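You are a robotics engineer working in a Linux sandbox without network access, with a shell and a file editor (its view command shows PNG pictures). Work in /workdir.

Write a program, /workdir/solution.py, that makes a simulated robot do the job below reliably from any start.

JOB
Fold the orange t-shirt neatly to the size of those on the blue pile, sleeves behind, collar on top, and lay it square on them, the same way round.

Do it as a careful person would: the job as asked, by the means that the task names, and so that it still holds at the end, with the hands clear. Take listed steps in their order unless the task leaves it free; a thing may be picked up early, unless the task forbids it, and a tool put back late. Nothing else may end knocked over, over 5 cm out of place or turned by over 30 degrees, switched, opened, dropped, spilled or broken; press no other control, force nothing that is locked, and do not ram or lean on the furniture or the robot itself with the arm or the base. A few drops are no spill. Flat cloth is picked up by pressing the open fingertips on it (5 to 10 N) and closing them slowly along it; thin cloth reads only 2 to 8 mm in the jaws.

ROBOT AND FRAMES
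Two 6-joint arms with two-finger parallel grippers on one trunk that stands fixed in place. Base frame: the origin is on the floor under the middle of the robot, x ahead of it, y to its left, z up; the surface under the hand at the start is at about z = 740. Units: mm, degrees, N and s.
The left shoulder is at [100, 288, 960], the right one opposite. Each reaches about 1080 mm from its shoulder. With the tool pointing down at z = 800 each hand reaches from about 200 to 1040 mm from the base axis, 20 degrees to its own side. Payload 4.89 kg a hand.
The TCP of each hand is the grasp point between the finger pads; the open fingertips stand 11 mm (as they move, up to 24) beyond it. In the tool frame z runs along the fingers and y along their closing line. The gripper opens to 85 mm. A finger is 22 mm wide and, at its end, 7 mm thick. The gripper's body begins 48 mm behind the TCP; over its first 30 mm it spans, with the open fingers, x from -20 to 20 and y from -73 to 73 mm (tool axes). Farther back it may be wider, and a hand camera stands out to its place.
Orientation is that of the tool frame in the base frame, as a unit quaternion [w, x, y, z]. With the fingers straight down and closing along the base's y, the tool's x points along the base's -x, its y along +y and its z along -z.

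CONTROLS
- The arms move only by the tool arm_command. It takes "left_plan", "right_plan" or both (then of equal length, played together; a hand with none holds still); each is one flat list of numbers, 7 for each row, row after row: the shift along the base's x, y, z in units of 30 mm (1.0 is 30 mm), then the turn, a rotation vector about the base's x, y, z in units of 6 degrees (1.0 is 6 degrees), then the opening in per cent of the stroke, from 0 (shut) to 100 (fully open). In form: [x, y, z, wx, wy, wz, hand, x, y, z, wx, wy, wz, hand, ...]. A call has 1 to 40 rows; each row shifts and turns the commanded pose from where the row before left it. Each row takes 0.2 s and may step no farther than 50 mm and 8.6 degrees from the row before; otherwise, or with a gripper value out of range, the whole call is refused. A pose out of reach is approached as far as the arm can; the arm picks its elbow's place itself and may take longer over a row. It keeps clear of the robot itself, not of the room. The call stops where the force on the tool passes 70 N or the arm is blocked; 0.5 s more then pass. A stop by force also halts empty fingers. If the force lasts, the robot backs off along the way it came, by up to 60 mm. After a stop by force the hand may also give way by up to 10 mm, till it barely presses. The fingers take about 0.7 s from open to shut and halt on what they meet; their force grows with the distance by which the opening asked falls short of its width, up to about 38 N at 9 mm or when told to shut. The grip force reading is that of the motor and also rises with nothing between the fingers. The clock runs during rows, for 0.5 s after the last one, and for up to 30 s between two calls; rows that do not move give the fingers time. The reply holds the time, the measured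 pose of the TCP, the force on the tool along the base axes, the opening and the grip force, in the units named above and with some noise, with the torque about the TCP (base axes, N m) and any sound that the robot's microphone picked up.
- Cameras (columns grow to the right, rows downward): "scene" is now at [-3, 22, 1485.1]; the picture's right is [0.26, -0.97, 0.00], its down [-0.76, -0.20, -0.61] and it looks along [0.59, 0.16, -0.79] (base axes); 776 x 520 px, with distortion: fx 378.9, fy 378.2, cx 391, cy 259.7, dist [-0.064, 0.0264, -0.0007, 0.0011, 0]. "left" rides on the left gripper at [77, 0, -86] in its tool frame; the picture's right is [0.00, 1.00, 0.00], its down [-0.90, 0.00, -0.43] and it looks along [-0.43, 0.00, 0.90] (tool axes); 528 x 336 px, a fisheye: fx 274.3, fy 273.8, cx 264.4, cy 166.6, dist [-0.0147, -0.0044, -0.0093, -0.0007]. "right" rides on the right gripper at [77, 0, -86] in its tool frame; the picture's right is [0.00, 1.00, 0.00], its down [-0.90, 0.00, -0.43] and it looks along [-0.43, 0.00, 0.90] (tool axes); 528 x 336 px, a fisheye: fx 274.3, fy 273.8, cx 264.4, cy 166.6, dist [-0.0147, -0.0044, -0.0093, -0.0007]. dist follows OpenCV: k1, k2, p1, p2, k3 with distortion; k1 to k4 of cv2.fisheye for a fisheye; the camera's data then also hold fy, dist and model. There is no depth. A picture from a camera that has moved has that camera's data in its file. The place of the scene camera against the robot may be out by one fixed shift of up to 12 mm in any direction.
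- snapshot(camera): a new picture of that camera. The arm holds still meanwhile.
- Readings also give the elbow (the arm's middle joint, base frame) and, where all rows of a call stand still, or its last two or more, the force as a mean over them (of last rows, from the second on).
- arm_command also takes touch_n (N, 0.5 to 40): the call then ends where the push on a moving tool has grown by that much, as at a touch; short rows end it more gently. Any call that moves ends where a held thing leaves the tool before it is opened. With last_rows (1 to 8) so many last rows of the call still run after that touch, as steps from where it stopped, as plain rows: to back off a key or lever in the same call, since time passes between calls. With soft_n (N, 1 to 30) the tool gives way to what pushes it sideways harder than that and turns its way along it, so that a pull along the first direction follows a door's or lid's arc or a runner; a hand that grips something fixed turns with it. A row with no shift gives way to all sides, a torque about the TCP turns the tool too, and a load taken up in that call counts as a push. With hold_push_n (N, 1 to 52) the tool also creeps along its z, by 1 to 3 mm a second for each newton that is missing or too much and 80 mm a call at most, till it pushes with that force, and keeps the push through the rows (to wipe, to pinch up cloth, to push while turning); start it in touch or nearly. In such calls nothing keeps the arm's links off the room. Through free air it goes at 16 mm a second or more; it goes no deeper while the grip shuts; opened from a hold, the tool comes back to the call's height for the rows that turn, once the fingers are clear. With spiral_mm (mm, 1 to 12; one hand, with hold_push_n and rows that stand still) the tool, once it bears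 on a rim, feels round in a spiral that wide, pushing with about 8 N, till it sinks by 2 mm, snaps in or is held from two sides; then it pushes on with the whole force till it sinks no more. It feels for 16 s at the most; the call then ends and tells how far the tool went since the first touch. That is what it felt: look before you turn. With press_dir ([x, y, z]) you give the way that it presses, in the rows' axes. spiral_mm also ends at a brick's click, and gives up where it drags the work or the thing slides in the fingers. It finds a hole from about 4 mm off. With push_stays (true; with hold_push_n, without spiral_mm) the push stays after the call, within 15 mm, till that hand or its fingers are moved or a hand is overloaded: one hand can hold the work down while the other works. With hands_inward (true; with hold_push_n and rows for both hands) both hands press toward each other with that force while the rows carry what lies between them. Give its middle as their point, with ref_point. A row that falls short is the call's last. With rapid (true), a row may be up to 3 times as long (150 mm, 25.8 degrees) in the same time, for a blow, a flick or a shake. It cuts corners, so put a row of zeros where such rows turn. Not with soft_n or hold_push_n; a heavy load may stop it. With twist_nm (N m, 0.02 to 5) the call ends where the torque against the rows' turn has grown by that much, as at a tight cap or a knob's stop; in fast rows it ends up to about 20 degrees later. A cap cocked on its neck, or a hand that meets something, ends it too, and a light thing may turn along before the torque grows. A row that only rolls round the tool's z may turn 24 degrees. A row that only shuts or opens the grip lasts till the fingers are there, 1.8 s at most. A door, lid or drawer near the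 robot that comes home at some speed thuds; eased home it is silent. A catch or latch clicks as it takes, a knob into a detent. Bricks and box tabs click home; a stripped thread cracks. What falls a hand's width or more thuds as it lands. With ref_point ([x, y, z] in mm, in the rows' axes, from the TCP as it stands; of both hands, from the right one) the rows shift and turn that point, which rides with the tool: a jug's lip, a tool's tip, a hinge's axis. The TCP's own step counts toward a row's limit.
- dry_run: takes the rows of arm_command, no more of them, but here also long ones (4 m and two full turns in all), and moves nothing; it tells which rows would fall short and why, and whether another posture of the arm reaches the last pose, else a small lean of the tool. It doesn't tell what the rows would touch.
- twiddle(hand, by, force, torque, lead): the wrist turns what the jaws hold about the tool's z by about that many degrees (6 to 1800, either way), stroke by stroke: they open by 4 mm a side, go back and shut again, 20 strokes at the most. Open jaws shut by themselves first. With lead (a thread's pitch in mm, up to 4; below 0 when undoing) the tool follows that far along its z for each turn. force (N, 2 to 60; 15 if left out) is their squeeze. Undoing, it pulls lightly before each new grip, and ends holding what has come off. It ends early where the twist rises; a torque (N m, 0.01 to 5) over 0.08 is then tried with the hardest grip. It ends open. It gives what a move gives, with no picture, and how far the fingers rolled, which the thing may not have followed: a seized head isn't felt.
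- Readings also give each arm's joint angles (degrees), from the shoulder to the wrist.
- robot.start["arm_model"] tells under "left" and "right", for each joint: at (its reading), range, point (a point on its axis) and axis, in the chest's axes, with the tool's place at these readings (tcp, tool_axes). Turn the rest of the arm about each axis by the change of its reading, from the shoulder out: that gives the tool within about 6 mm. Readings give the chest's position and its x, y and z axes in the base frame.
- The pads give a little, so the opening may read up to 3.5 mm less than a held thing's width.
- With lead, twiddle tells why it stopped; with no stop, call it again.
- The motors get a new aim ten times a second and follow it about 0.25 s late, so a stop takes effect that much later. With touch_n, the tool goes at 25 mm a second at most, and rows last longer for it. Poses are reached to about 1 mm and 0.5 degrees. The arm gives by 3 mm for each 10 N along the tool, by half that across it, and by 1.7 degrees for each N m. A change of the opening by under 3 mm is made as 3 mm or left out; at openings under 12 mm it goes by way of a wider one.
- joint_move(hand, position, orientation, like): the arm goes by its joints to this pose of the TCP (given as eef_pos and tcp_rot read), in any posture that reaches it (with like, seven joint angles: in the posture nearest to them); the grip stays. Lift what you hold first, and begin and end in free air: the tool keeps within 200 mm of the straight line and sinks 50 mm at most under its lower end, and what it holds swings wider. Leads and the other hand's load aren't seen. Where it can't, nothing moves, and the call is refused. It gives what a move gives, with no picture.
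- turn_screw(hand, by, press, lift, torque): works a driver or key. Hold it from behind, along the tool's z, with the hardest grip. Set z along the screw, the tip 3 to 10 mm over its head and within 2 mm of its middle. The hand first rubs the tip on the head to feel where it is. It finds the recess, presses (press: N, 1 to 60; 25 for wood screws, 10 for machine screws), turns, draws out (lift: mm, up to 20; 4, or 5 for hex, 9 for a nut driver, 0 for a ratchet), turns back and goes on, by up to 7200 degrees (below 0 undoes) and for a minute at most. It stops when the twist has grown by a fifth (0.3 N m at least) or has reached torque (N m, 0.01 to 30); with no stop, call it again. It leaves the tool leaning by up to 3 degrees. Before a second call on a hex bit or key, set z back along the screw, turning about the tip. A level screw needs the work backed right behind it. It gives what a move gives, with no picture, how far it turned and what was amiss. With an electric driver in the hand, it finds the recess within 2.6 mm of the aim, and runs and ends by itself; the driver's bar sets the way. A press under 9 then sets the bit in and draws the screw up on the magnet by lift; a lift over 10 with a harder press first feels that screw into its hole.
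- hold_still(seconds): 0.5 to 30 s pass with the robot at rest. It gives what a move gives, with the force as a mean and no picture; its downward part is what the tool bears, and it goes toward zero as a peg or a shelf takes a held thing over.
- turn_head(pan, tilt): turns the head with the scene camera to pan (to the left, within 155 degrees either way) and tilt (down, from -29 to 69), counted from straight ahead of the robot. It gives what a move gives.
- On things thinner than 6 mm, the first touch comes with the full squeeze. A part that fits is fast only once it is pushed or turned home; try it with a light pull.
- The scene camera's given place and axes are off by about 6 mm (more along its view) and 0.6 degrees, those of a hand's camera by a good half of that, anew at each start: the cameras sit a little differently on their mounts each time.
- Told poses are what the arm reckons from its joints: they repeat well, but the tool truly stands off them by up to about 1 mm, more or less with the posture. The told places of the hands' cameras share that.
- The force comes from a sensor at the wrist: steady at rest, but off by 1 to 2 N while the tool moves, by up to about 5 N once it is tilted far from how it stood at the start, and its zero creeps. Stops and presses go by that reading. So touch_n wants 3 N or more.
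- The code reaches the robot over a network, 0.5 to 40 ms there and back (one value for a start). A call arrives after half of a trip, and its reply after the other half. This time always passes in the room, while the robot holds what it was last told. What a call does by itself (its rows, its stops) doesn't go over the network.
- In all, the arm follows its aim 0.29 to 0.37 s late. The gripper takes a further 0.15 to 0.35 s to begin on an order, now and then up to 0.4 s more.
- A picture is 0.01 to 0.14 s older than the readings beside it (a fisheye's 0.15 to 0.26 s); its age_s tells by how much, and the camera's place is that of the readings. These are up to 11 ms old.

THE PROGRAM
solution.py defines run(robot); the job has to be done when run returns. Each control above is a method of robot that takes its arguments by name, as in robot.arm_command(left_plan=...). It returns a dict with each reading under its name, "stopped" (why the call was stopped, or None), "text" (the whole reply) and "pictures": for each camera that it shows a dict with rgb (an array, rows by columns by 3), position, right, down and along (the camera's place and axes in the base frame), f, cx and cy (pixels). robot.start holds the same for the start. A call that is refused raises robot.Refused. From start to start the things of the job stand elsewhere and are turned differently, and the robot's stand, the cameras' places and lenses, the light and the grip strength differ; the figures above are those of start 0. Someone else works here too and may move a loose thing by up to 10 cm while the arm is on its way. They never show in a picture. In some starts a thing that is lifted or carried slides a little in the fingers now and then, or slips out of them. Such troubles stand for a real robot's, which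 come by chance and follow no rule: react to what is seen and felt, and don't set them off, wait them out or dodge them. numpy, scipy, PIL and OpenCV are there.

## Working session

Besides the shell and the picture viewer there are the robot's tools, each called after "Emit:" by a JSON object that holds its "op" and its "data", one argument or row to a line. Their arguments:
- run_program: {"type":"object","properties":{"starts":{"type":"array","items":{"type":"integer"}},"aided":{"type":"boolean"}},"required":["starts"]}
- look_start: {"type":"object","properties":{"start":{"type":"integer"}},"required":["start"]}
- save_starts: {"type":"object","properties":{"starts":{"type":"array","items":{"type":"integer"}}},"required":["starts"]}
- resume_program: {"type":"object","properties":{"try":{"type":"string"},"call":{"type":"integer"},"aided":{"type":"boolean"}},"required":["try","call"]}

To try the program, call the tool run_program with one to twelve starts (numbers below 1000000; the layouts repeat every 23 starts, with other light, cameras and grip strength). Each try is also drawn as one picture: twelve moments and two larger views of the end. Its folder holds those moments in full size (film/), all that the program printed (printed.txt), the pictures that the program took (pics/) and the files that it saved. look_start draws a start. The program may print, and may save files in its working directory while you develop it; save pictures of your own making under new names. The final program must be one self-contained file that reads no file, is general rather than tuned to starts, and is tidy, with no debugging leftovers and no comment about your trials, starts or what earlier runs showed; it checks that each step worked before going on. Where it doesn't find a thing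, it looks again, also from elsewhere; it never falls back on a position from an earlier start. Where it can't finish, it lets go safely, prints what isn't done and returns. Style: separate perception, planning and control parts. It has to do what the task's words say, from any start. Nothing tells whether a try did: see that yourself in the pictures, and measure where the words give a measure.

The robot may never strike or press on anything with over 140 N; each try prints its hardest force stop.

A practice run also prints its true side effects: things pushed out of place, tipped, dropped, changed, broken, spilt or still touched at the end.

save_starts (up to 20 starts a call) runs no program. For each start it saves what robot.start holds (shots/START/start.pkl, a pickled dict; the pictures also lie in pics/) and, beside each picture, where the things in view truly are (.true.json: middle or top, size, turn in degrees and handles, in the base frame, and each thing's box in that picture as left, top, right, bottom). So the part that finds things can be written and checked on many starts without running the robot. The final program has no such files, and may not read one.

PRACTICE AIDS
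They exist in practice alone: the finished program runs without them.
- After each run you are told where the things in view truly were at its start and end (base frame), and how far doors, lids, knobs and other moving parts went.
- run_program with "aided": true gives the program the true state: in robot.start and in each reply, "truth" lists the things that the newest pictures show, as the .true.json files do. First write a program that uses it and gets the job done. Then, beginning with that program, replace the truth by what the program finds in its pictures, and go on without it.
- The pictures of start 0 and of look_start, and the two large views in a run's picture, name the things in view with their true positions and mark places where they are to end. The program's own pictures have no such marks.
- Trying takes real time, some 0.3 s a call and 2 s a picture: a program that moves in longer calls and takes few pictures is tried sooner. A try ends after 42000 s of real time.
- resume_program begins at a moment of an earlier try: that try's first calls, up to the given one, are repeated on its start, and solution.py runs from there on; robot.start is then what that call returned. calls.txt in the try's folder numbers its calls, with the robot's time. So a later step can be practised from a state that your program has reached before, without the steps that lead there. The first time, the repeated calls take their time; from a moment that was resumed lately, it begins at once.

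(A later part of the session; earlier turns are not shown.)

```bash
cd /workdir && cat f/d_plan.py f/e_act.py
```

```text
# ---------------------------------------------------------------- Planning

def shoulder(hand):
    return np.array([60.0, 420.0 * SIDE[hand], 960.0])


def bearing(hand, xy):
    """The direction in which the arm reaches out to a place; as a yaw, the middle of the wrist's range."""
    return angle(np.asarray(xy)[:2] - shoulder(hand)[:2]) + 12 * SIDE[hand]


def tool_down(yaw=0.0, lean=(0.0, 0.0)):
    """Fingers down. At yaw 0 they close along y, the camera toward the robot; they point along lean (degrees)."""
    return (Rotation.from_rotvec([lean[1], -lean[0], 0], degrees=True)
            * Rotation.from_euler("z", yaw, degrees=True) * Rotation.from_quat([0, 1, 0, 0]))


class Pose:
    """The fingertips' place, the tool's yaw and lean, and the opening in mm (None: as it is)."""

    def __init__(self, tip, yaw, lean=(0.0, 0.0), opening=None):
        self.tip, self.yaw, self.lean, self.opening = np.array(tip, float), float(yaw), np.array(lean, float), opening

    def rotation(self):
        return tool_down(self.yaw, self.lean)

    def but(self, shift=(0, 0, 0), **changes):
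        return Pose(**{**vars(self), "tip": self.tip + shift, **changes})


class Posture:
    """Where an arm's links stand, elbow up, for a pose of its tool. Its stretch spans upper arm and forearm."""

    def __init__(self, hand, pose):
        self.tip, self.axes = pose.tip, pose.rotation().as_matrix()
        self.base, forward = shoulder(hand), self.axes[:, 2]
        self.wrist = self.tip - (242 + TIP) * forward
        reach = self.wrist - self.base
        swing = angle(reach) + SIDE[hand] * np.degrees(np.arcsin(min(134 / np.hypot(*reach[:2]), 1)))
        out, across = np.append(heading(swing), 0), np.append(heading(swing + 90), 0)
        self.knuckle = self.wrist - 100 * unit(np.cross(forward, across))
        ahead, up = (self.knuckle - self.base) @ out, self.knuckle[2] - self.base[2]
        self.stretch = np.hypot(ahead, up)
        rise = np.arctan2(up, ahead) + np.arccos(np.clip((425 ** 2 + self.stretch ** 2 - 392 ** 2) / (850 * self.stretch), -1, 1))
        self.elbow = self.base + 425 * (np.cos(rise) * out + [0, 0, np.sin(rise)])
        self.forearm_end = self.base + ahead * out + [0, 0, up]
        self.inset = -138 * SIDE[hand] * across

    def on_tool(self, x, y, z):
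        return self.tip + self.axes @ [x, y, z - TIP]

    def rods(self, opening):
        """The arm and its gripper as rods (end, end, radius)."""
        tool = self.on_tool
        rods = [(self.base + self.inset, self.elbow + self.inset, 70), (self.elbow + self.inset, self.elbow, 75),
                (self.elbow, self.forearm_end, 52), (self.forearm_end, self.knuckle, 55), (self.knuckle, self.wrist, 55),
                (self.wrist, tool(0, 0, -140), 50), (tool(0, 0, -140), tool(0, 0, -75), 40), (tool(60, 0, -105), tool(85, 0, -100), 30)]
        for side in (1, -1):
            pad = side * (opening / 2 + 5)
            rods += [(tool(0, pad, TIP - 10 - opening / 8), tool(0, pad, -20), 14), (tool(0, pad + 8 * side, -25), tool(0, 55 * side, -65), 22)]
        return rods

    def feasible(self):
        """Whether the arm gets there, with its camera clear of the table."""
        return 232 < self.stretch < 803 and self.on_tool(85, 0, -100)[2] > TABLE_Z + 45


def within_reach(hand, pose, limit=790):
    """The pose, leant outward or inward as far as the arm needs, and turned no farther than the wrist goes."""
    middle = bearing(hand, pose.tip)
    pose = pose.but(yaw=np.clip(pose.yaw, middle - 150, middle + 150))
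    for _ in range(32):
        stretch = Posture(hand, pose).stretch
        if 240 < stretch < limit:
            break
        pose = pose.but(lean=pose.lean + heading(middle) * (3 if stretch > 500 else -3))
    return pose


def viewpoint(hand, xy, height):
    """A pose that has the hand's camera at that height over a place, or aimed at it from as near as it gets."""
    inward = unit(shoulder(hand)[:2] - xy)
    for back in range(0, 600, 15):
        lean = np.degrees(np.arctan(-back * inward / height)) - (13, 0)
        camera = above(xy + back * inward - (15, 0), height)
        pose = Pose(camera - tool_down(0, lean).apply([77, 0, -86 - TIP]), 0, lean, 85.0)
        if Posture(hand, pose).stretch < 785:
            break
    return pose


def resting(hand):
    return Pose(above((520, 450 * SIDE[hand]), 320), 0)


def on_pile(pile, xy, margin=0.0):
    return (np.abs(pile.local(xy)) < PILE_SIZE / 2 + margin).all(-1)


def rim(pile):
    return pile.place(box(*PILE_SIZE)[0])


class Grip:
    """A pinch: the fingertips come down around centre and close along across.

    outward is the side of the gripped cloth that faces away from the other hand once it hangs.
    """
    thickness = base = scoop = 0.0
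    yaw, spins = None, (0,)

    def approach(self, hand):
        """The pose in which the open fingers just touch, with the least lean that the arm allows."""
        middle = bearing(hand, self.centre) if self.yaw is None else self.yaw
        choices = product(self.spins, range(-39, 40, 3), range(-12, 13, 3))
        for spin, sway, tilt in sorted(choices, key=lambda c: (c[0] / 4) ** 2 + c[1] ** 2 + 3 * (c[2] - self.scoop) ** 2):
            across = heading(angle(self.across) + spin)
            height = self.base + 2 + 0.2 * self.thickness + np.sin(np.radians(np.abs([sway, tilt]))) @ (11, self.opening / 2)
            pose = Pose(above(self.centre, height), middle + wrap(angle(across) + 90 - middle, 180),
                        sway * leftward(across) - tilt * across, self.opening)
            if Posture(hand, pose).feasible() and Posture(hand, pose.but((0, 0, 80))).feasible():
                return pose
        raise Setback("the cloth is out of the %s hand's reach" % hand)


class TipGrip(Grip):
    """A pinch around a tip of the cloth."""
    opening, spins = 40.0, range(-75, 91, 15)

    def __init__(self, tip, outward, base=0.0):
        self.outward, self.across, self.base = outward, leftward(outward), base
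        self.centre = tip - 17 * outward

    @classmethod
    def farthest(cls, points, way, base=0.0):
        """The grip of the tip that lies farthest along a way."""
        depth = (points @ way).max() - points @ way
        tip = points[depth < 8].mean(0)
        near = points[(depth < 45) & (np.linalg.norm(points - tip, axis=1) < 70)]
        return cls(tip, unit(tip - near.mean(0) + 2 * way) if len(near) else way, base)

    def aim(self, view):
        points = view.blob(self.centre)
        points = points[np.linalg.norm(points - self.centre, axis=1) < 60]
        if len(points) < 50 or ((points - self.centre) @ self.outward).max() > 55:
            raise Setback("the cloth's tip is not where it was")
        self.centre = self.farthest(points, self.outward).centre

    def deepen(self):
        pass


class EdgeGrip(Grip):
    """A pinch across an edge of the cloth: one finger comes down by gap beside it, the other by bite on it.

    across is that edge's normal. At a corner, end is the normal of the other edge, which is margin away.
    """

    def __init__(self, edge, across, end=None, margin=16.0, bite=24.0, gap=7.0, **more):
        self.edge, self.across, self.outward = edge, across, across
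        self.end, self.margin, self.bite, self.gap = end, margin, bite, gap
        vars(self).update(more)

    @property
    def centre(self):
        return self.edge - self.across * (self.bite - self.gap) / 2

    @property
    def opening(self):
        return self.bite + self.gap

    def aim(self, view):
        def offset(point, normal):
            offsets, clear = view.edges(point + np.outer([-6, 0, 6], leftward(normal)), np.array([normal] * 3), 22)
            return normal * np.median(offsets) * (np.median(clear) > 0.55)

        for _ in range(2):
            self.edge = self.edge + offset(self.edge, self.across)
            if self.end is not None:
                self.edge = self.edge + offset(self.edge - 0.8 * self.bite * self.across + self.margin * self.end, self.end)
        if view.at(self.edge - np.outer([10, 20, 30], self.across)).max() < -0.3:
            raise Setback("the cloth's edge is not where it was")

    def deepen(self):
        self.bite += 8


def choose_corner(points, hand, pile, hint):
    """The grip of a tip that stands out, on the hand's own side or near a hint, and off the pile if there is one."""
    middle = points.mean(0)
    offsets = points - middle
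    score = np.linalg.norm(offsets, axis=1)
    score += 0.25 * SIDE[hand] * offsets[:, 1] if hint is None else -0.8 * np.linalg.norm(points - hint, axis=1)
    score -= 300 * on_pile(pile, points, 30) + 3 * np.maximum(np.linalg.norm(points - shoulder(hand)[:2], axis=1) - 990, 0)
    tip = points[score.argmax()]
    near = points[np.linalg.norm(points - tip, axis=1) < 60]
    return TipGrip.farthest(near, unit(tip - middle), PILE_HEIGHT * on_pile(pile, tip, 5))


def pair(frame, yaws, along, height, span, lean=(0.0, 0.0)):
    """Poses of both hands, span apart across a frame."""
    return {hand: within_reach(hand, Pose(above(frame.place((along, frame.side(hand) * span / 2)), height), yaws[hand], lean))
            for hand in HANDS}


def together(poses):
    return {hand: [both[hand] for both in poses] for hand in HANDS}


class Layout:
    """Where the work is done: in a lane on the free side of the pile, which the lead hand works on."""

    def __init__(self, table, pile, lead=None):
        self.table = table
        self.lead = lead or ("left" if pile.origin[1] < (table[2] + table[3]) / 2 else "right")
        self.other, self.free = OTHER[self.lead], SIDE[self.lead]
        self.pile_rim = rim(pile)
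        self.y = self.free * max((self.free * self.pile_rim[:, 1]).max() + 285, 0)
        self.x = max(table[0] + 30, 425)
        # The last fold turns the shirt over, so it is laid out the opposite way to those on the pile.
        self.turn = 0 if pile.axes[0][0] < 0 else 180
        near, far = Frame((self.x, self.y), 180), Frame((self.x + 350, self.y), 0)
        self.first_lay, self.second_lay = (near, far) if self.turn == 0 else (far, near)

    def rope(self, hand):
        """The way on which one hand lays the hanging shirt down across the lane, as (place, height)."""
        x = max(self.table[0] + 140, 570)
        way = ((-200, 600), (-185, 500), (170, 130), (330, 20)) if hand == self.lead else ((60, 600), (50, 500), (-120, 150), (-200, 20))
        return [(np.array([x, self.y + self.free * y]), height) for y, height in way]

    def folding_place(self):
        """The shirt's frame that keeps it on the table and off the pile, and asks the least of the arms."""
        corners = np.array([(-5, 60), (-5, 180), SLEEVE_TIP + (0, 15), SLEEVE_END + (10, 20), (330, 190)])
        corners = np.vstack([corners, mirror(corners)])
        # Along, to the side, and the reach that the arm has there without leaning; how much that counts.
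        tasks = np.array([(FOLD, 85, 880, 3), (155, 235, 900, 2), (150, -25, 900, 1), (325, 160, 880, 0.5), (-60, 160, 700, 0.3)])

        def cost(frame):
            places = frame.place(corners)
            total = 0.05 * (frame.turn - self.turn) ** 2 + 0.02 * abs(frame.origin[1] - self.y)
            total += 10 * np.maximum(np.array(self.table)[[0, 2]] + 25 - places, 0).sum()
            total += 10 * np.maximum(places + 25 - np.array(self.table)[[1, 3]], 0).sum()
            pile = frame.local(self.pile_rim)
            needed = np.interp(pile[:, 0], [-220, -120, -20, 220, 260, 350, 400], [0, 200, 280, 285, 220, 220, 0])
            total += 10 * max((needed - np.abs(pile[:, 1])).max(), 0)
            for hand in HANDS:
                hands = frame.place(mirror(tasks[:, :2], frame.side(hand)))
                reach = np.linalg.norm(hands - shoulder(hand)[:2], axis=1)
                total += (np.maximum(reach - tasks[:, 2], 0) + np.maximum(385 - reach, 0) + np.maximum(385 - hands[:, 0], 0)) @ tasks[:, 3]
            return total

        start = self.x + (0 if self.turn == 0 else 300)
        choices = product(range(-20, 81, 20), range(-100, 61, 20), range(-20, 21, 5))
        return min((Frame((start + dx, self.y + self.free * dy), self.turn + turn) for dx, dy, turn in choices), key=cost)


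def sleeve_pull(shirt, cuff):
    """The shift that takes a point of a bunched sleeve's edge out to where the cuff lies in a flat shirt."""
    along, left = shirt.local(cuff)
    short = np.interp(along, *np.transpose([SLEEVE_TIP, SLEEVE_END])) - abs(left)
    return shirt.direction((0, np.sign(left) * max(short - 6, 0)))


def side_fold(hand, start, shirt, grip, height):
    """The arc that takes a pinched cuff over to the other side, and the way in which the hand then leaves."""
    side = shirt.side(hand)
    held = mirror(shirt.local(start.tip[:2] - grip.opening / 2 * grip.across), side)
    end = above(shirt.place((held[0], side * (2 * CREASE + 17 - held[1]))), height)
    onward = shirt.direction(mirror(shirt.axes @ grip.across))
    spin, rise = wrap(angle(onward) - angle(grip.across), 180), 0.31 * distance(start.tip, end)
    arc = []
    for t in np.linspace(0, np.pi, 7)[1:]:
        part = (1 - np.cos(t)) / 2
        tip = start.tip + (end - start.tip) * part + [0, 0, rise * np.sin(t)]
        arc.append(within_reach(hand, Pose(tip, start.yaw + spin * t / np.pi, start.lean * (1 - part))))
    return arc, onward


def stacking(pile, yaws, length, span):
    """Poses that set the hanging package's collar end on the pile's and lower the rest along it."""
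    hanging = length - 16
    start = -length / 2 - 17
    end = start + hanging
    way = ((start - 15, length + 26), (start - 3, hanging - 5), (start + 0.4 * hanging, 0.68 * hanging),
           (end - 35, 60), (end - 5, 15), (end + 20, 10))
    return [pair(pile, yaws, along, PILE_HEIGHT + height, span) for along, height in way]


def stacking_place(table, pile, shirt):
    """The pile's frame, slid toward the robot and the folded shirt as far as both hands need to reach over it."""
    yaws = {hand: wrap(pile.turn, 180) - 90 * SIDE[hand] for hand in HANDS}
    toward = np.sign([-pile.axes[0][0], pile.local(shirt.origin)[1]])
    best, least = pile, np.inf
    for slide in sorted(product(range(0, 241, 20), range(0, 181, 20)), key=sum):
        place = pile.moved(*toward * slide)
        overhang = table[0] - rim(place)[:, 0].min()
        cost = 0.5 * sum(slide) + 40 * np.count_nonzero(slide) + any(slide) * 0.25 * max(overhang, 0) ** 2
        if cost >= least or inside((-20, 280, -130, 130), shirt.local(rim(place))).any():
            continue
        cost += max(8 * max(np.linalg.norm(pose.lean) - easy, 0) + 1000 * (not Posture(hand, pose).feasible())
                    for both, easy in zip(stacking(place, yaws, 245, 185), (48, 42, 40, 30, 22, 20)) for hand, pose in both.items())
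        if cost < least:
            best, least = place, cost
    return best


def push(pile, axis, by):
    """A hand, its poses and how far they slide the pile along one of its axes: by, or as much of it as the hand can."""
    way = pile.axes[axis] * np.sign(by)
    strokes = []
    for hand in HANDS:
        poses, done = [], 0.0
        yaw = bearing(hand, pile.origin) + wrap(angle(way) - bearing(hand, pile.origin), 180)
        for along in [-30, *np.linspace(0, abs(by), 6)]:
            place = pile.origin + way * (along - PILE_SIZE[axis] / 2 - 9)
            options = (Pose(above(place, abs(lean) / 6 - 6), yaw, way * lean, 85.0) for lean in (21, 14, 28, 7, 0, -7, -14, -21))
            pose = next((p for p in options if Posture(hand, p).feasible() and Posture(hand, p.but((0, 0, 100))).feasible()), None)
            if pose is None:
                break
            poses.append(pose)
            done = max(along, 0)
        merit = done + sum(pose.lean @ way for pose in poses) / 10 - distance(pile.origin, shoulder(hand)) / 100
        strokes.append((merit, hand, poses, done * np.sign(by)))
    return max(strokes, key=lambda stroke: stroke[0])[1:]


# ---------------------------------------------------------------- Control

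class Arms:
    """Moves both hands through poses, and takes pictures."""

    def __init__(self, robot):
        self.robot, self.reading = robot, robot.start
        self.opening = {hand: self.width(hand) if self.width(hand) > 15 else 0.0 for hand in HANDS}

    def width(self, hand):
        return self.reading[hand + "_gripper_width"]

    def force(self, hand):
        return np.array(self.reading[hand + "_wrist_force"], float)

    def holds(self, hand):
        return self.opening[hand] == 0 and self.width(hand) > 0.6

    def pose(self, hand):
        w, x, y, z = self.reading[hand + "_tcp_rot"]
        rotation = Rotation.from_quat([x, y, z, w])
        forward = rotation.apply([0, 0, 1])
        tip = np.array(self.reading[hand + "_eef_pos"], float) + TIP * forward
        lean = unit(forward[:2]) * np.degrees(np.arccos(np.clip(-forward[2], -1, 1)))
        yaw = -(tool_down(0, lean).inv() * rotation).as_rotvec(degrees=True)[2]
        middle = bearing(hand, tip)
        return Pose(tip, middle + wrap(yaw - middle), lean)

    def move(self, paths, step=48.0, settle=0):
        """Takes the hands through lists of poses (None: stay), side by side, and tells whether they arrived."""
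        paths = {hand: path if isinstance(path, list) else [path] for hand, path in paths.items()}
        now, rows = {hand: self.pose(hand) for hand in paths}, {hand: [] for hand in paths}
        for k in range(max(map(len, paths.values()))):
            goal = {hand: path[k] if k < len(path) and path[k] else now[hand] for hand, path in paths.items()}
            count = max(self._rows_needed(now[hand], goal[hand], step) for hand in paths)
            for hand in paths:
                if goal[hand].opening is not None:
                    self.opening[hand] = goal[hand].opening
                rows[hand] += self._rows(now[hand], goal[hand], count, self.opening[hand])
            now = goal
        for hand in paths:
            rows[hand] += [[0.0] * 6 + rows[hand][-1][6:]] * settle
        for first in range(0, max(map(len, rows.values())), 40):
            plans = {hand + "_plan": np.ravel(rows[hand][first:first + 40]).tolist() for hand in rows}
            self.reading = self.robot.arm_command(rapid=step > 48, **plans)
            if self.reading["stopped"]:
                break
        return all(np.linalg.norm(self.pose(hand).tip - now[hand].tip) < 15 for hand in paths)

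    @staticmethod
    def _rows_needed(a, b, step):
        tilt = np.linalg.norm(b.lean - a.lean)
        way = np.linalg.norm(b.tip - a.tip) + TIP * np.radians(tilt)
        turn = abs(b.yaw - a.yaw) * (1 + tilt / 400) + tilt
        return int(max(1, np.ceil(way / step), np.ceil(turn / (step / 5 if step > 48 else 8))))

    @staticmethod
    def _rows(a, b, count, opening):
        parts = np.linspace(0, 1, count + 1)
        turns = [tool_down(a.yaw + t * (b.yaw - a.yaw), a.lean + t * (b.lean - a.lean)) for t in parts]
        places = [a.tip + t * (b.tip - a.tip) - TIP * turn.apply([0, 0, 1]) for t, turn in zip(parts, turns)]
        return [[*((places[i + 1] - places[i]) / 30), *((turns[i + 1] * turns[i].inv()).as_rotvec(degrees=True) / 6),
                 min(100.0, opening / 0.85)] for i in range(count)]

    def turn_head(self, pan, tilt):
        self.reading = self.robot.turn_head(pan=pan, tilt=tilt)

    def pictures(self, *cameras):
        bodies = [rod for hand in HANDS for rod in Posture(hand, self.pose(hand)).rods(self.width(hand))]
        return [dict(self.robot.snapshot(camera=name)["pictures"][name], bodies=bodies) for name in cameras]

    def look(self, places, height):
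        """Pictures from the hands' cameras over the given places, the hands kept apart."""
        places = {hand: np.array(xy, float) for hand, xy in places.items()}
        if len(places) == 2:
            gap = max(270 - places["left"][1] + places["right"][1], 0)
            places = {hand: xy + (0, SIDE[hand] * gap / 2) for hand, xy in places.items()}
        self.move({hand: viewpoint(hand, xy, height) for hand, xy in places.items()}, 110, 1)
        return self.pictures(*places)


class Hands(Arms):
    """Pinches, carries and lets go of cloth."""

    def __init__(self, robot):
        super().__init__(robot)
        self.twist = dict.fromkeys(HANDS, 0.0)

    def reach(self, paths, step=48.0, settle=0):
        """A move that has to arrive, and with whatever the hands hold."""
        holding = [hand for hand in HANDS if self.holds(hand)]
        arrived = self.move(paths, step, settle)
        for hand in holding:
            if self.opening[hand] == 0 and not self.holds(hand):
                raise Setback("the cloth slipped out of the %s hand" % hand)
        if not arrived:
            raise Setback("a hand did not get where it should")

    def pinch(self, grips, tries=3):
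        """Aims each grip from just above it, presses the open fingertips on the cloth and closes them."""
        for deeper in range(tries):
            touch = {hand: grip.approach(hand) for hand, grip in grips.items()}
            self.reach({hand: pose.but((0, 0, 80)) for hand, pose in touch.items()}, 110, 1)
            for (hand, grip), picture in zip(grips.items(), self.pictures(*grips)):
                grip.aim(TopView([picture], around(grip.centre, 100), height=2 + grip.base + grip.thickness, cell=1.5))
                touch[hand] = within_reach(hand, touch[hand].but(tip=np.append(grip.centre, touch[hand].tip[2] - deeper)), 808)
                self.twist[hand] = touch[hand].yaw - angle(grip.outward)
            idle = {hand: self.force(hand)[2] for hand in grips}
            self.reach({hand: [pose.but((0, 0, z)) for z in (44, 32, 20, 8, 0)] for hand, pose in touch.items()})
            rise = {hand: np.clip(0.3 * (self.force(hand)[2] - idle[hand] - 7), -2.5 - 0.2 * grip.thickness, 8)
                    for hand, grip in grips.items()}
            self.move({hand: self.pose(hand).but((0, 0, rise[hand]), opening=0.0) for hand in grips})
            if max(map(self.width, grips)) > 22:
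                self.move({hand: self.pose(hand) for hand in grips})
            grips = {hand: grip for hand, grip in grips.items() if not self.holds(hand)}
            if not grips:
                return
            self.move({hand: self.pose(hand).but((0, 0, 60), opening=30.0) for hand in grips}, 60)
            for grip in grips.values():
                grip.deepen()
        raise Setback("the fingers did not get hold of the cloth")

    def release(self, ways, brush=0.0):
        """Opens the hands and takes them away and up; first, level, by brush, to stroke the cloth flat."""
        paths = {}
        for hand, way in ways.items():
            pose = self.pose(hand)
            steps = ((brush / 2, 0), (brush, 0)) if brush else ((8, 12),)
            paths[hand] = [pose.but(opening=24.0)] + [within_reach(hand, pose.but((*(way * along), up)))
                                                      for along, up in (*steps, (brush + 12, 45), (brush + 12, 110))]
        self.move(paths)

    def facing(self, hand, outward):
        """The yaw that turns the outer side of the held cloth that way."""
        yaw = self.pose(hand).yaw
        return yaw + wrap(self.twist[hand] + angle(outward) - yaw)

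    def yaws(self, frame):
        return {hand: self.facing(hand, frame.side(hand) * frame.axes[1]) for hand in HANDS}

    def span(self):
        return distance(self.pose("left").tip, self.pose("right").tip)

    def tension(self):
        """How hard the cloth draws the hands together, apart from the sensors' offset."""
        return (self.force("right") - self.force("left")) @ unit(self.pose("left").tip - self.pose("right").tip) / 2

    def tauten(self, poses):
        """Takes the hands apart through pairs of poses until the cloth between them is taut.

        Returns how many steps that took and by how much the tension grew.
        """
        slack = self.tension()
        for steps, both in enumerate(poses, 1):
            self.reach(both)
            if self.tension() > slack + 0.7:
                break
        return steps, self.tension() - slack

    def hang(self, frame, along, height, span):
        """Lifts the cloth to hang across a frame. Returns the hands' yaws."""
        yaws = self.yaws(frame)
        top = pair(frame, yaws, along, height, span)
        now = {hand: self.pose(hand) for hand in HANDS}
        lifted = {hand: within_reach(hand, pose.but((*(0.3 * (top[hand].tip - pose.tip)[:2]), max(200 + TABLE_Z - pose.tip[2], 0))))
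                  for hand, pose in now.items()}
        self.reach(together([lifted, top]), 80, 1)
        return yaws

    def lay(self, frame, length, span):
        """Spreads the hanging cloth until it is just taut and draws it down onto the table. Returns where the hands end."""
        yaws = self.hang(frame, -length - 50, length + 50, span)
        steps, tension = self.tauten([pair(frame, yaws, -length - 50, length + 50, span + 25 * k) for k in range(1, 8)])
        span += 25 * steps - np.clip(10 * (tension - 1.5), 0, 25)
        way = ((-length - 35, length - 5), (-0.45 * length, 0.33 * length), (-50, 28), (0, 14))
        self.reach(together([pair(frame, yaws, along, height, span) for along, height in way]))
        return {hand: self.pose(hand).tip[:2] for hand in HANDS}
```

```bash
cd /workdir && cat f/g_job.py f/z_debug.py; cat mkf.sh; cat x/drv.py x/v2.py
```

```text
# ---------------------------------------------------------------- The job

class Job:
    """The steps of the job. Each checks its result and raises Setback if the shirt has to be taken up anew."""

    def __init__(self, robot):
        self.hands = Hands(robot)
        self.table = self.pile = self.layout = None
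        self.home = None  # where the pile stood before it was slid
        self.hint = None  # near which place the shirt is best taken up
        self.tangles = 0

    def attempt(self):
        if self.layout is None or not self.hands.holds(self.layout.lead):
            self.take_corner()
        self.take_opposite_corner()
        self.take_sleeves()
        self.take_hem()
        shirt, grips = self.take_cuffs(self.fold_in_half())
        self.fold_sides(shirt, grips)
        self.stack(shirt)
        self.inspect()

    def view(self, pictures, height=2.0):
        """The shirt as the pictures show it. Notes it if they also show that the pile has been moved."""
        self.place_pile(track_pile(pictures, self.pile))
        return TopView(pictures, self.table, self.table, orange, height)

    def place_pile(self, pile):
        self.pile, self.layout = pile, Layout(self.table, pile, self.layout and self.layout.lead)

    def survey(self):
        """Finds the table, the pile and the shirt, from further places if need be. Returns the last two and the pictures."""
        pictures = []
        for pan, x, y in ((0, 620, 330), (25, 850, 400), (-25, 500, 200)):
            self.hands.turn_head(pan, 45)
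            pictures += self.hands.look({hand: (x, y * SIDE[hand]) for hand in HANDS}, 540) + self.hands.pictures("scene")
            self.table = self.table or find_table(pictures)
            if self.table:
                pile, shirt = find_pile(pictures, self.table), find_shirt(pictures, self.table)
                if shirt is not None and (pile is not None or self.pile):
                    return pile, shirt, pictures
        raise Setback("the pile or the shirt is not to be seen")

    def measure_pile(self, near):
        """Looks at the pile from above, from other places too if need be."""
        hand = "left" if near[1] > (self.table[2] + self.table[3]) / 2 else "right"
        for shift, height in (((0, 0), 420), ((-50, 0), 340), ((40, 50 * SIDE[hand]), 500)):
            picture, = self.hands.look({hand: near + shift}, height)
            pile = measure_pile(picture, near, self.pile and self.pile.turn)
            if pile:
                return self.place_pile(pile)
        raise Setback("the pile is not seen clearly")

    def take_corner(self):
        hands = self.hands
        pile, shirt, pictures = self.survey()
        if self.pile is None:
            self.measure_pile(pile)
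        lead, other = self.layout.lead, self.layout.other
        target = shirt.mean(0) if self.hint is None else (shirt.mean(0) + self.hint) / 2
        hands.move({other: resting(other), lead: viewpoint(lead, target, 420)}, 110, 1)
        close = hands.pictures(lead)
        points = self.view(close + pictures, 6).blob()
        hint, self.hint = self.hint, None
        if len(points) < 1000:
            raise Setback("the shirt is not seen clearly")
        hands.pinch({lead: choose_corner(points, lead, self.pile, hint)})

    def lay_rope(self, hand, watch):
        """Lets the shirt hang from one hand and lays it down at full length; the other hand goes to watch."""
        hands, way = self.hands, self.layout.rope(hand)
        yaw = hands.facing(hand, way[-1][0] - way[0][0])
        top, *down = [within_reach(hand, Pose(above(place, height), yaw)) for place, height in way]
        pose = hands.pose(hand)
        lifted = within_reach(hand, pose.but((0, 0, max(TABLE_Z + 250 - pose.tip[2], 0))))
        hands.reach({hand: [lifted, top], OTHER[hand]: [None, resting(OTHER[hand])]}, 80, 1)
        hands.reach({hand: down, OTHER[hand]: [None, None, watch]}, 48, 1)

    def take_opposite_corner(self):
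        lead, other = self.layout.lead, self.layout.other
        way = np.array([0.0, SIDE[other]])
        self.lay_rope(lead, viewpoint(other, self.layout.rope(lead)[0][0] - 60 * way, 450))
        points = self.view(self.hands.pictures(other), 4).blob()
        if len(points) < 1000:
            points = self.view(self.hands.look({other: self.layout.rope(lead)[0][0]}, 540) + self.hands.pictures("scene"), 4).blob()
        if len(points) < 1000:
            raise Setback("the shirt's far end is not to be seen")
        grip = TipGrip.farthest(points, way)
        if on_pile(self.pile, grip.centre, 25):
            raise Setback("the shirt's far end lies at the pile")
        self.hands.pinch({other: grip})

    def take_sleeves(self):
        hands, lead, other, laid = self.hands, self.layout.lead, self.layout.other, self.layout.first_lay
        ends = hands.lay(laid, 320, np.clip(hands.span() - 10, 380, 490))
        hands.release({other: unit(laid.direction((1, laid.side(other))))})
        sleeves = find_sleeves(self.view(hands.look({other: laid.place((-190, 60 * laid.side(other)))}, 520)), laid, ends)
        if sleeves is None:
            self.tangles += 1
            if self.tangles % 2 == 0:
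                hands.release({lead: unit(laid.direction((1, laid.side(lead))))})
                self.hint = ends[other]
            raise Setback("the shirt did not open out")
        if distance(sleeves[lead][0], ends[lead]) > 60:
            hands.release({lead: unit(laid.direction((1, laid.side(lead))))})
        hands.pinch({hand: TipGrip(*sleeves[hand]) for hand in HANDS if not hands.holds(hand)})

    def take_hem(self):
        hands, laid = self.hands, self.layout.second_lay
        ends = hands.lay(laid, 360, 425)
        hands.release({hand: unit(laid.direction((1, laid.side(hand)))) for hand in HANDS})
        self.hint = ends[self.layout.lead]
        shirt, match = find_skirt(self.view(hands.look(dict.fromkeys(HANDS, laid.place((-220, 0))), 500)), laid)
        if match < 0.45:
            raise Setback("the shirt's hem does not lie flat")
        self.hint = None
        hands.pinch({hand: EdgeGrip(shirt.place(mirror(HEM - (16, 0), shirt.side(hand))), shirt.side(hand) * shirt.axes[1], shirt.axes[0])
                     for hand in HANDS})

    def fold_in_half(self):
        """Draws the shirt onto the table collar first and takes its hem back onto its shoulders. Returns the shirt's frame."""
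        hands, place = self.hands, self.layout.folding_place()
        span = max(hands.span(), 320)
        yaws = hands.hang(place, -170, LENGTH + 40, span)
        way = ((-150, LENGTH - 6), (30, 325), (205, 200), (325, 200), (255, 170))
        watch = {hand: within_reach(hand, pose.but(yaw=pose.yaw + 35 * SIDE[hand], lean=(-18, -8 * SIDE[hand])))
                 for hand, pose in pair(place, yaws, 200, 155, span).items()}
        hands.reach(together([pair(place, yaws, along, height, span) for along, height in way] + [watch]), 48, 1)
        view = self.view(hands.pictures(*HANDS))
        collar, match = find_collar(view, place.moved(15))
        shirt = Frame(collar.origin, angle(place.place((325, 0)) - collar.origin)) if match > 0.5 else place.moved(15)
        yaws, end = hands.yaws(shirt), 2 * FOLD - LENGTH + 30
        hands.reach(together([pair(shirt, yaws, along, height, span) for along, height in ((end + 90, 120), (end + 25, 55), (end, 14))]))
        hands.release({hand: unit(shirt.direction((-1, 2 * shirt.side(hand)))) for hand in HANDS})
        if match > 0.5 and shows_front(view, collar):
            self.hint = shirt.place(mirror(SLEEVE_TIP, shirt.side(self.layout.other)))
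            raise Setback("the shirt lies face up")
        self.hint = shirt.place(mirror(SLEEVE_TIP, shirt.side(self.layout.lead)))
        if match <= 0.5:
            raise Setback("the shirt's collar does not lie flat")
        return shirt

    def take_cuffs(self, shirt):
        """Pinches both sleeves and pulls them out if they are bunched. Returns the shirt's frame and the grips."""
        hands = self.hands
        view = self.view(hands.look(dict.fromkeys(HANDS, shirt.place((130, 0))), 450))
        shirt, match = find_halved(view, shirt)
        cuffs = {hand: find_cuff(view, shirt, shirt.side(hand)) for hand in HANDS}
        if match < 0.35 or None in cuffs.values():
            raise Setback("the halved shirt does not lie flat")
        grips = {hand: EdgeGrip(*cuff) for hand, cuff in cuffs.items()}
        hands.pinch(grips)
        self.hint = None
        pulls = {hand: sleeve_pull(shirt, grip.edge) for hand, grip in grips.items()}
        steps = int(sum(map(np.linalg.norm, pulls.values())) / 12)
        if steps:
            hands.reach({hand: hands.pose(hand).but((0, 0, 8)) for hand in HANDS})
            hands.tauten([{hand: within_reach(hand, hands.pose(hand).but((*(part * pulls[hand]), 0)), 808) for hand in HANDS}
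                          for part in np.linspace(0, 1, steps + 1)[1:]])
        return shirt, grips

    def fold_sides(self, shirt, grips):
        """One hand holds its cuff while the other takes its side over the middle; then the first follows."""
        hands, lead, other = self.hands, self.layout.lead, self.layout.other
        for hand, height in ((lead, 16), (other, 22)):
            arc, onward = side_fold(hand, hands.pose(hand), shirt, grips[hand], height)
            hands.reach({hand: arc}, 60)
            hands.release({hand: onward}, 40)
            if hand == lead:
                hands.move({lead: viewpoint(lead, shirt.place((120, 300 * shirt.side(lead))), 420)}, 110)

    def slide_pile(self, goal, axes):
        """Pushes the pile to a place, along one of its axes after the other, with the open fingers low on its side."""
        hands = self.hands
        for axis in np.repeat(axes, 2):
            by = self.pile.local(goal)[axis]
            hand, poses, done = push(self.pile, axis, by)
            if abs(done) < 15:
                continue
            start, way = poses[0], self.pile.axes[axis]
            hands.move({OTHER[hand]: resting(OTHER[hand]), hand: [None, within_reach(hand, start.but((0, 0, 160)))]}, 110)
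            hands.reach({hand: [start.but((0, 0, 45)), start]}, 24)
            if not hands.move({hand: poses[1:]}, 18):
                done += (hands.pose(hand).tip - poses[-1].tip)[:2] @ way
            hands.move({hand: [within_reach(hand, hands.pose(hand).but((*(-np.sign(by) * away * way), up)))
                               for away, up in ((25, 6), (40, 160))]}, 60)
            self.place_pile(Frame(self.pile.origin + done * way, self.pile.turn))
        if distance(self.pile.origin, goal) > 30:
            raise Setback("the pile could not be slid")

    def stack(self, shirt):
        """Takes the package by its folded end and lays it over onto the pile, slid into reach if need be."""
        hands, lead, other = self.hands, self.layout.lead, self.layout.other
        self.measure_pile(self.pile.origin)
        goal = stacking_place(self.table, self.pile, shirt).origin
        if distance(goal, self.pile.origin) > 15:
            self.home = self.home or self.pile
            self.slide_pile(goal, (0, 1))
            self.measure_pile(self.pile.origin)
        hands.move({other: viewpoint(other, self.pile.origin, 420), lead: viewpoint(lead, shirt.place((130, 0)), 420)}, 110, 1)
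        points = self.view(hands.pictures(lead, other), 10).blob(shirt.place((130, 0)))
        if len(points) < 1000:
            raise Setback("the folded shirt is not to be seen")
        package, (length, width) = extent(points, shirt)
        if np.abs((length, width) - PILE_SIZE).max() > 28:
            raise Setback("the folded shirt measures %.0f by %.0f mm" % (length, width))
        fold = package.moved(length / 2)
        grips = {}
        for hand in HANDS:
            side = fold.side(hand)
            grips[hand] = EdgeGrip(fold.place((0, side * (width / 2 - 22))), fold.axes[0], side * fold.axes[1], 20, 22, 14,
                                   outward=side * fold.axes[1], thickness=8, scoop=9, yaw=-90 * SIDE[hand])
        hands.pinch(grips)
        span, yaws = hands.span(), hands.yaws(fold)
        lift = [pair(fold, yaws, along, height, span + wider) for along, height, wider in ((-15, 30, 3), (-80, 160, 10), (-190, length + 30, 16))]
        yaws, span = hands.yaws(self.pile), span + 18
        hands.reach(together(lift + stacking(self.pile, yaws, length, span)[:1]), 70, 1)
        self.place_pile(track_pile(hands.pictures(*HANDS), self.pile))
        hands.reach(together(stacking(self.pile, yaws, length, span)), 40)
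        hands.release(dict.fromkeys(HANDS, self.pile.axes[0]), 30)

    def inspect(self):
        """Measures the shirt against the pile under it."""
        hands, lead, other = self.hands, self.layout.lead, self.layout.other
        hands.move({lead: resting(lead), other: [None, viewpoint(other, self.pile.origin, 460)]}, 110, 1)
        points = TopView(hands.pictures(other), around(self.pile.origin, 350), self.table, orange, PILE_HEIGHT + 8).blob()
        if len(points) < 1000:
            raise Setback("the shirt is not on the pile")
        middle, size = extent(points, self.pile)
        off = np.abs(self.pile.local(middle.origin)) + np.abs(size - PILE_SIZE) / 2
        print("The shirt measures %.0f by %.0f mm and lies within %.0f mm of the pile's edges." % (*size, off.max()))
        if max(*np.abs(size - PILE_SIZE), *off) > 27:
            raise Setback("the shirt does not lie square on the pile")

    def recover(self, keep=True):
        """After a setback, leaves the shirt in the lead hand if that still holds it and may keep it, else on the table."""
        hands = self.hands
        holder = self.layout and next((hand for hand in (self.layout.lead, self.layout.other) if hands.holds(hand)), None)
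        free = {hand: unit(shoulder(hand)[:2] - hands.pose(hand).tip[:2]) for hand in HANDS
                if hand != holder and (hands.opening[hand] == 0 or hands.pose(hand).tip[2] < TABLE_Z + 100)}
        if free:
            hands.release(free)
        if holder and not (keep and holder == self.layout.lead):
            try:
                self.lay_rope(holder, None)
            except Setback as setback:
                print("Setback: %s." % setback)
            hands.release({holder: np.array([0.0, SIDE[holder]])})
            self.hint = self.layout.rope(holder)[0][0] + (0, 60 * self.layout.free)

    def leave(self):
        """Pushes the pile back to where it stood, and takes the hands away."""
        try:
            if self.home:
                self.slide_pile(self.home.origin, (1, 0))
        except Setback as setback:
            print("Not done: the pile is not back in its place, as %s." % setback)
        self.hands.move({hand: resting(hand) for hand in HANDS}, 110)


def run(robot):
    job = Job(robot)
    for tries_left in reversed(range(ATTEMPTS)):
        try:
            job.attempt()
            break
        except (Setback, robot.Refused) as setback:
            print("Setback: %s." % setback)
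            job.recover(keep=tries_left > 0)
    else:
        print("Not done: the shirt does not lie folded on the pile.")
    job.leave()


# ---- development only
import pickle, time, inspect
ATTEMPTS = 3
T0 = time.time(); DBG = open('debug.txt', 'w')
def dbg(*a): DBG.write(' '.join(map(str, a)) + '\n'); DBG.flush()
def fmt(x):
    if isinstance(x, Frame): return 'F(%.0f,%.0f,%.1f)' % (*x.origin, x.turn)
    if isinstance(x, np.ndarray): return str(x.round(1).tolist()).replace(' ', '') if x.size < 6 else 'pts%d@%s' % (len(x), fmt(x.mean(0)))
    if isinstance(x, (tuple, list)): return '(' + ','.join(map(fmt, x)) + ')'
    if isinstance(x, dict): return '{' + ','.join(k[0] + ':' + fmt(v) for k, v in x.items()) + '}'
    return '%.3g' % x if isinstance(x, float) else str(x)
def spy(name):
    f = globals()[name]
    def g(*a):
        r = f(*a); dbg('     ', name, fmt(r)); return r
    globals()[name] = g
for _n in 'find_table find_pile measure_pile find_sleeves find_skirt find_collar find_cuff find_halved extent stacking_place seam_depth'.split(): spy(_n)
_track = track_pile
def track_pile(p, pile):
    r = _track(p, pile)
    if r is not pile: dbg('      PILE MOVED', fmt(pile), fmt(r)); print('PILE MOVED', fmt(pile), fmt(r))
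    return r
def spy_aim(C):
    f = C.aim
    def aim(s, v):
        c = s.centre.copy(); f(s, v); dbg('      aim', fmt(c), fmt(s.centre - c))
    C.aim = aim
spy_aim(TipGrip); spy_aim(EdgeGrip)
_fp = Layout.folding_place
def _fp2(s): r = _fp(s); dbg('      folding_place', fmt(r)); return r
Layout.folding_place = _fp2
class Proxy:
    def __init__(s, robot): s.r, s.start, s.Refused, s.log, s.n, s.last = robot, robot.start, robot.Refused, [], 0, None
    def truth(s, r):
        T = r.get('truth'); T = (T['things'] if isinstance(T, dict) else T) or []
        for t in T:
            if 'orange' in t['name']:
                o = str(np.array(t['own_corners']).astype(int).tolist()).replace(' ', '') + ' neck %s top %s' % (t['neck'], t['top_z'])
                if o != s.last: dbg('      truth', o); s.last = o
    def take(s, r):
        s.n += 1; s.log.append({k: v for k, v in r.items() if k != 'pictures'}); A = Arms.__new__(Arms); A.reading = r
        tag = '/'.join([f.function for f in inspect.stack()[2:6] if f.function not in ('move', 'reach', 'attempt', 'run', '_run', '<dictcomp>')][:2][::-1])
        def one(h):
            p = A.pose(h); return '| %s y%.0f l%.0f F%s w%s' % (p.tip.round().astype(int).tolist(), p.yaw, np.linalg.norm(p.lean), r[h + '_wrist_force'], r[h + '_gripper_width'])
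        dbg('#%d %s t%s W%.0f' % (s.n, tag, r['time_s'], time.time() - T0), (r['stopped'] or '')[:120], *[one(h).replace(', ', ',') for h in HANDS]); return r
    def arm_command(s, **k): return s.take(s.r.arm_command(**k))
    def turn_head(s, **k): return s.take(s.r.turn_head(**k))
    def snapshot(s, camera):
        r = s.r.snapshot(camera=camera); s.n += 1; s.log.append(dict(snap=camera, truth=r.get('truth'))); s.truth(r)
        pickle.dump(s.log, open('log.pkl', 'wb')); return r
_run = run
def run(robot):
    p = Proxy(robot); _print = print
    globals()['print'] = lambda *a: (_print('#%d' % p.n, *a), dbg('>>>', *a))
    _run(p); pickle.dump(p.log, open('log.pkl', 'wb'))
#!/bin/bash
# mkf.sh [extra files]: builds solution.py from f/ (plus development extras)
cd /workdir; cat f/[a-y]_*.py "$@" > solution.py; python3 -m py_compile solution.py && wc -l solution.py


# ---- resume driver
def state(p, table, pile, lead):
    job = Job(p); job.table = table; job.pile = pile; job.layout = Layout(table, pile, lead); return job
def wrapped(f):
    def run(robot):
        p = Proxy(robot); _print = print
        globals()['print'] = lambda *a: (_print('#%d' % p.n, *a), dbg('>>>', *a))
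        p.log.append({k: v for k, v in robot.start.items() if k != 'pictures'})
        try: f(p)
        finally: pickle.dump(p.log, open('log.pkl', 'wb'))
    return run
def hem_state(p):
    if p.start['left_eef_pos'][1] < 150: job = state(p, (188, 992, -752, 652), Frame((792, 313), -2.2), 'right')
    else: job = state(p, (385, 1190, -700, 700), Frame((715, -334), 176.4), 'left')
    job.hands.twist = {'left': -90.0, 'right': 90.0}
    return job
@wrapped
def run(p):
    job = hem_state(p)
    try:
        shirt, grips = job.take_cuffs(job.fold_in_half()); job.fold_sides(shirt, grips); job.stack(shirt); job.inspect()
    except Setback as s: print('Setback', s)
    else: job.leave()
```

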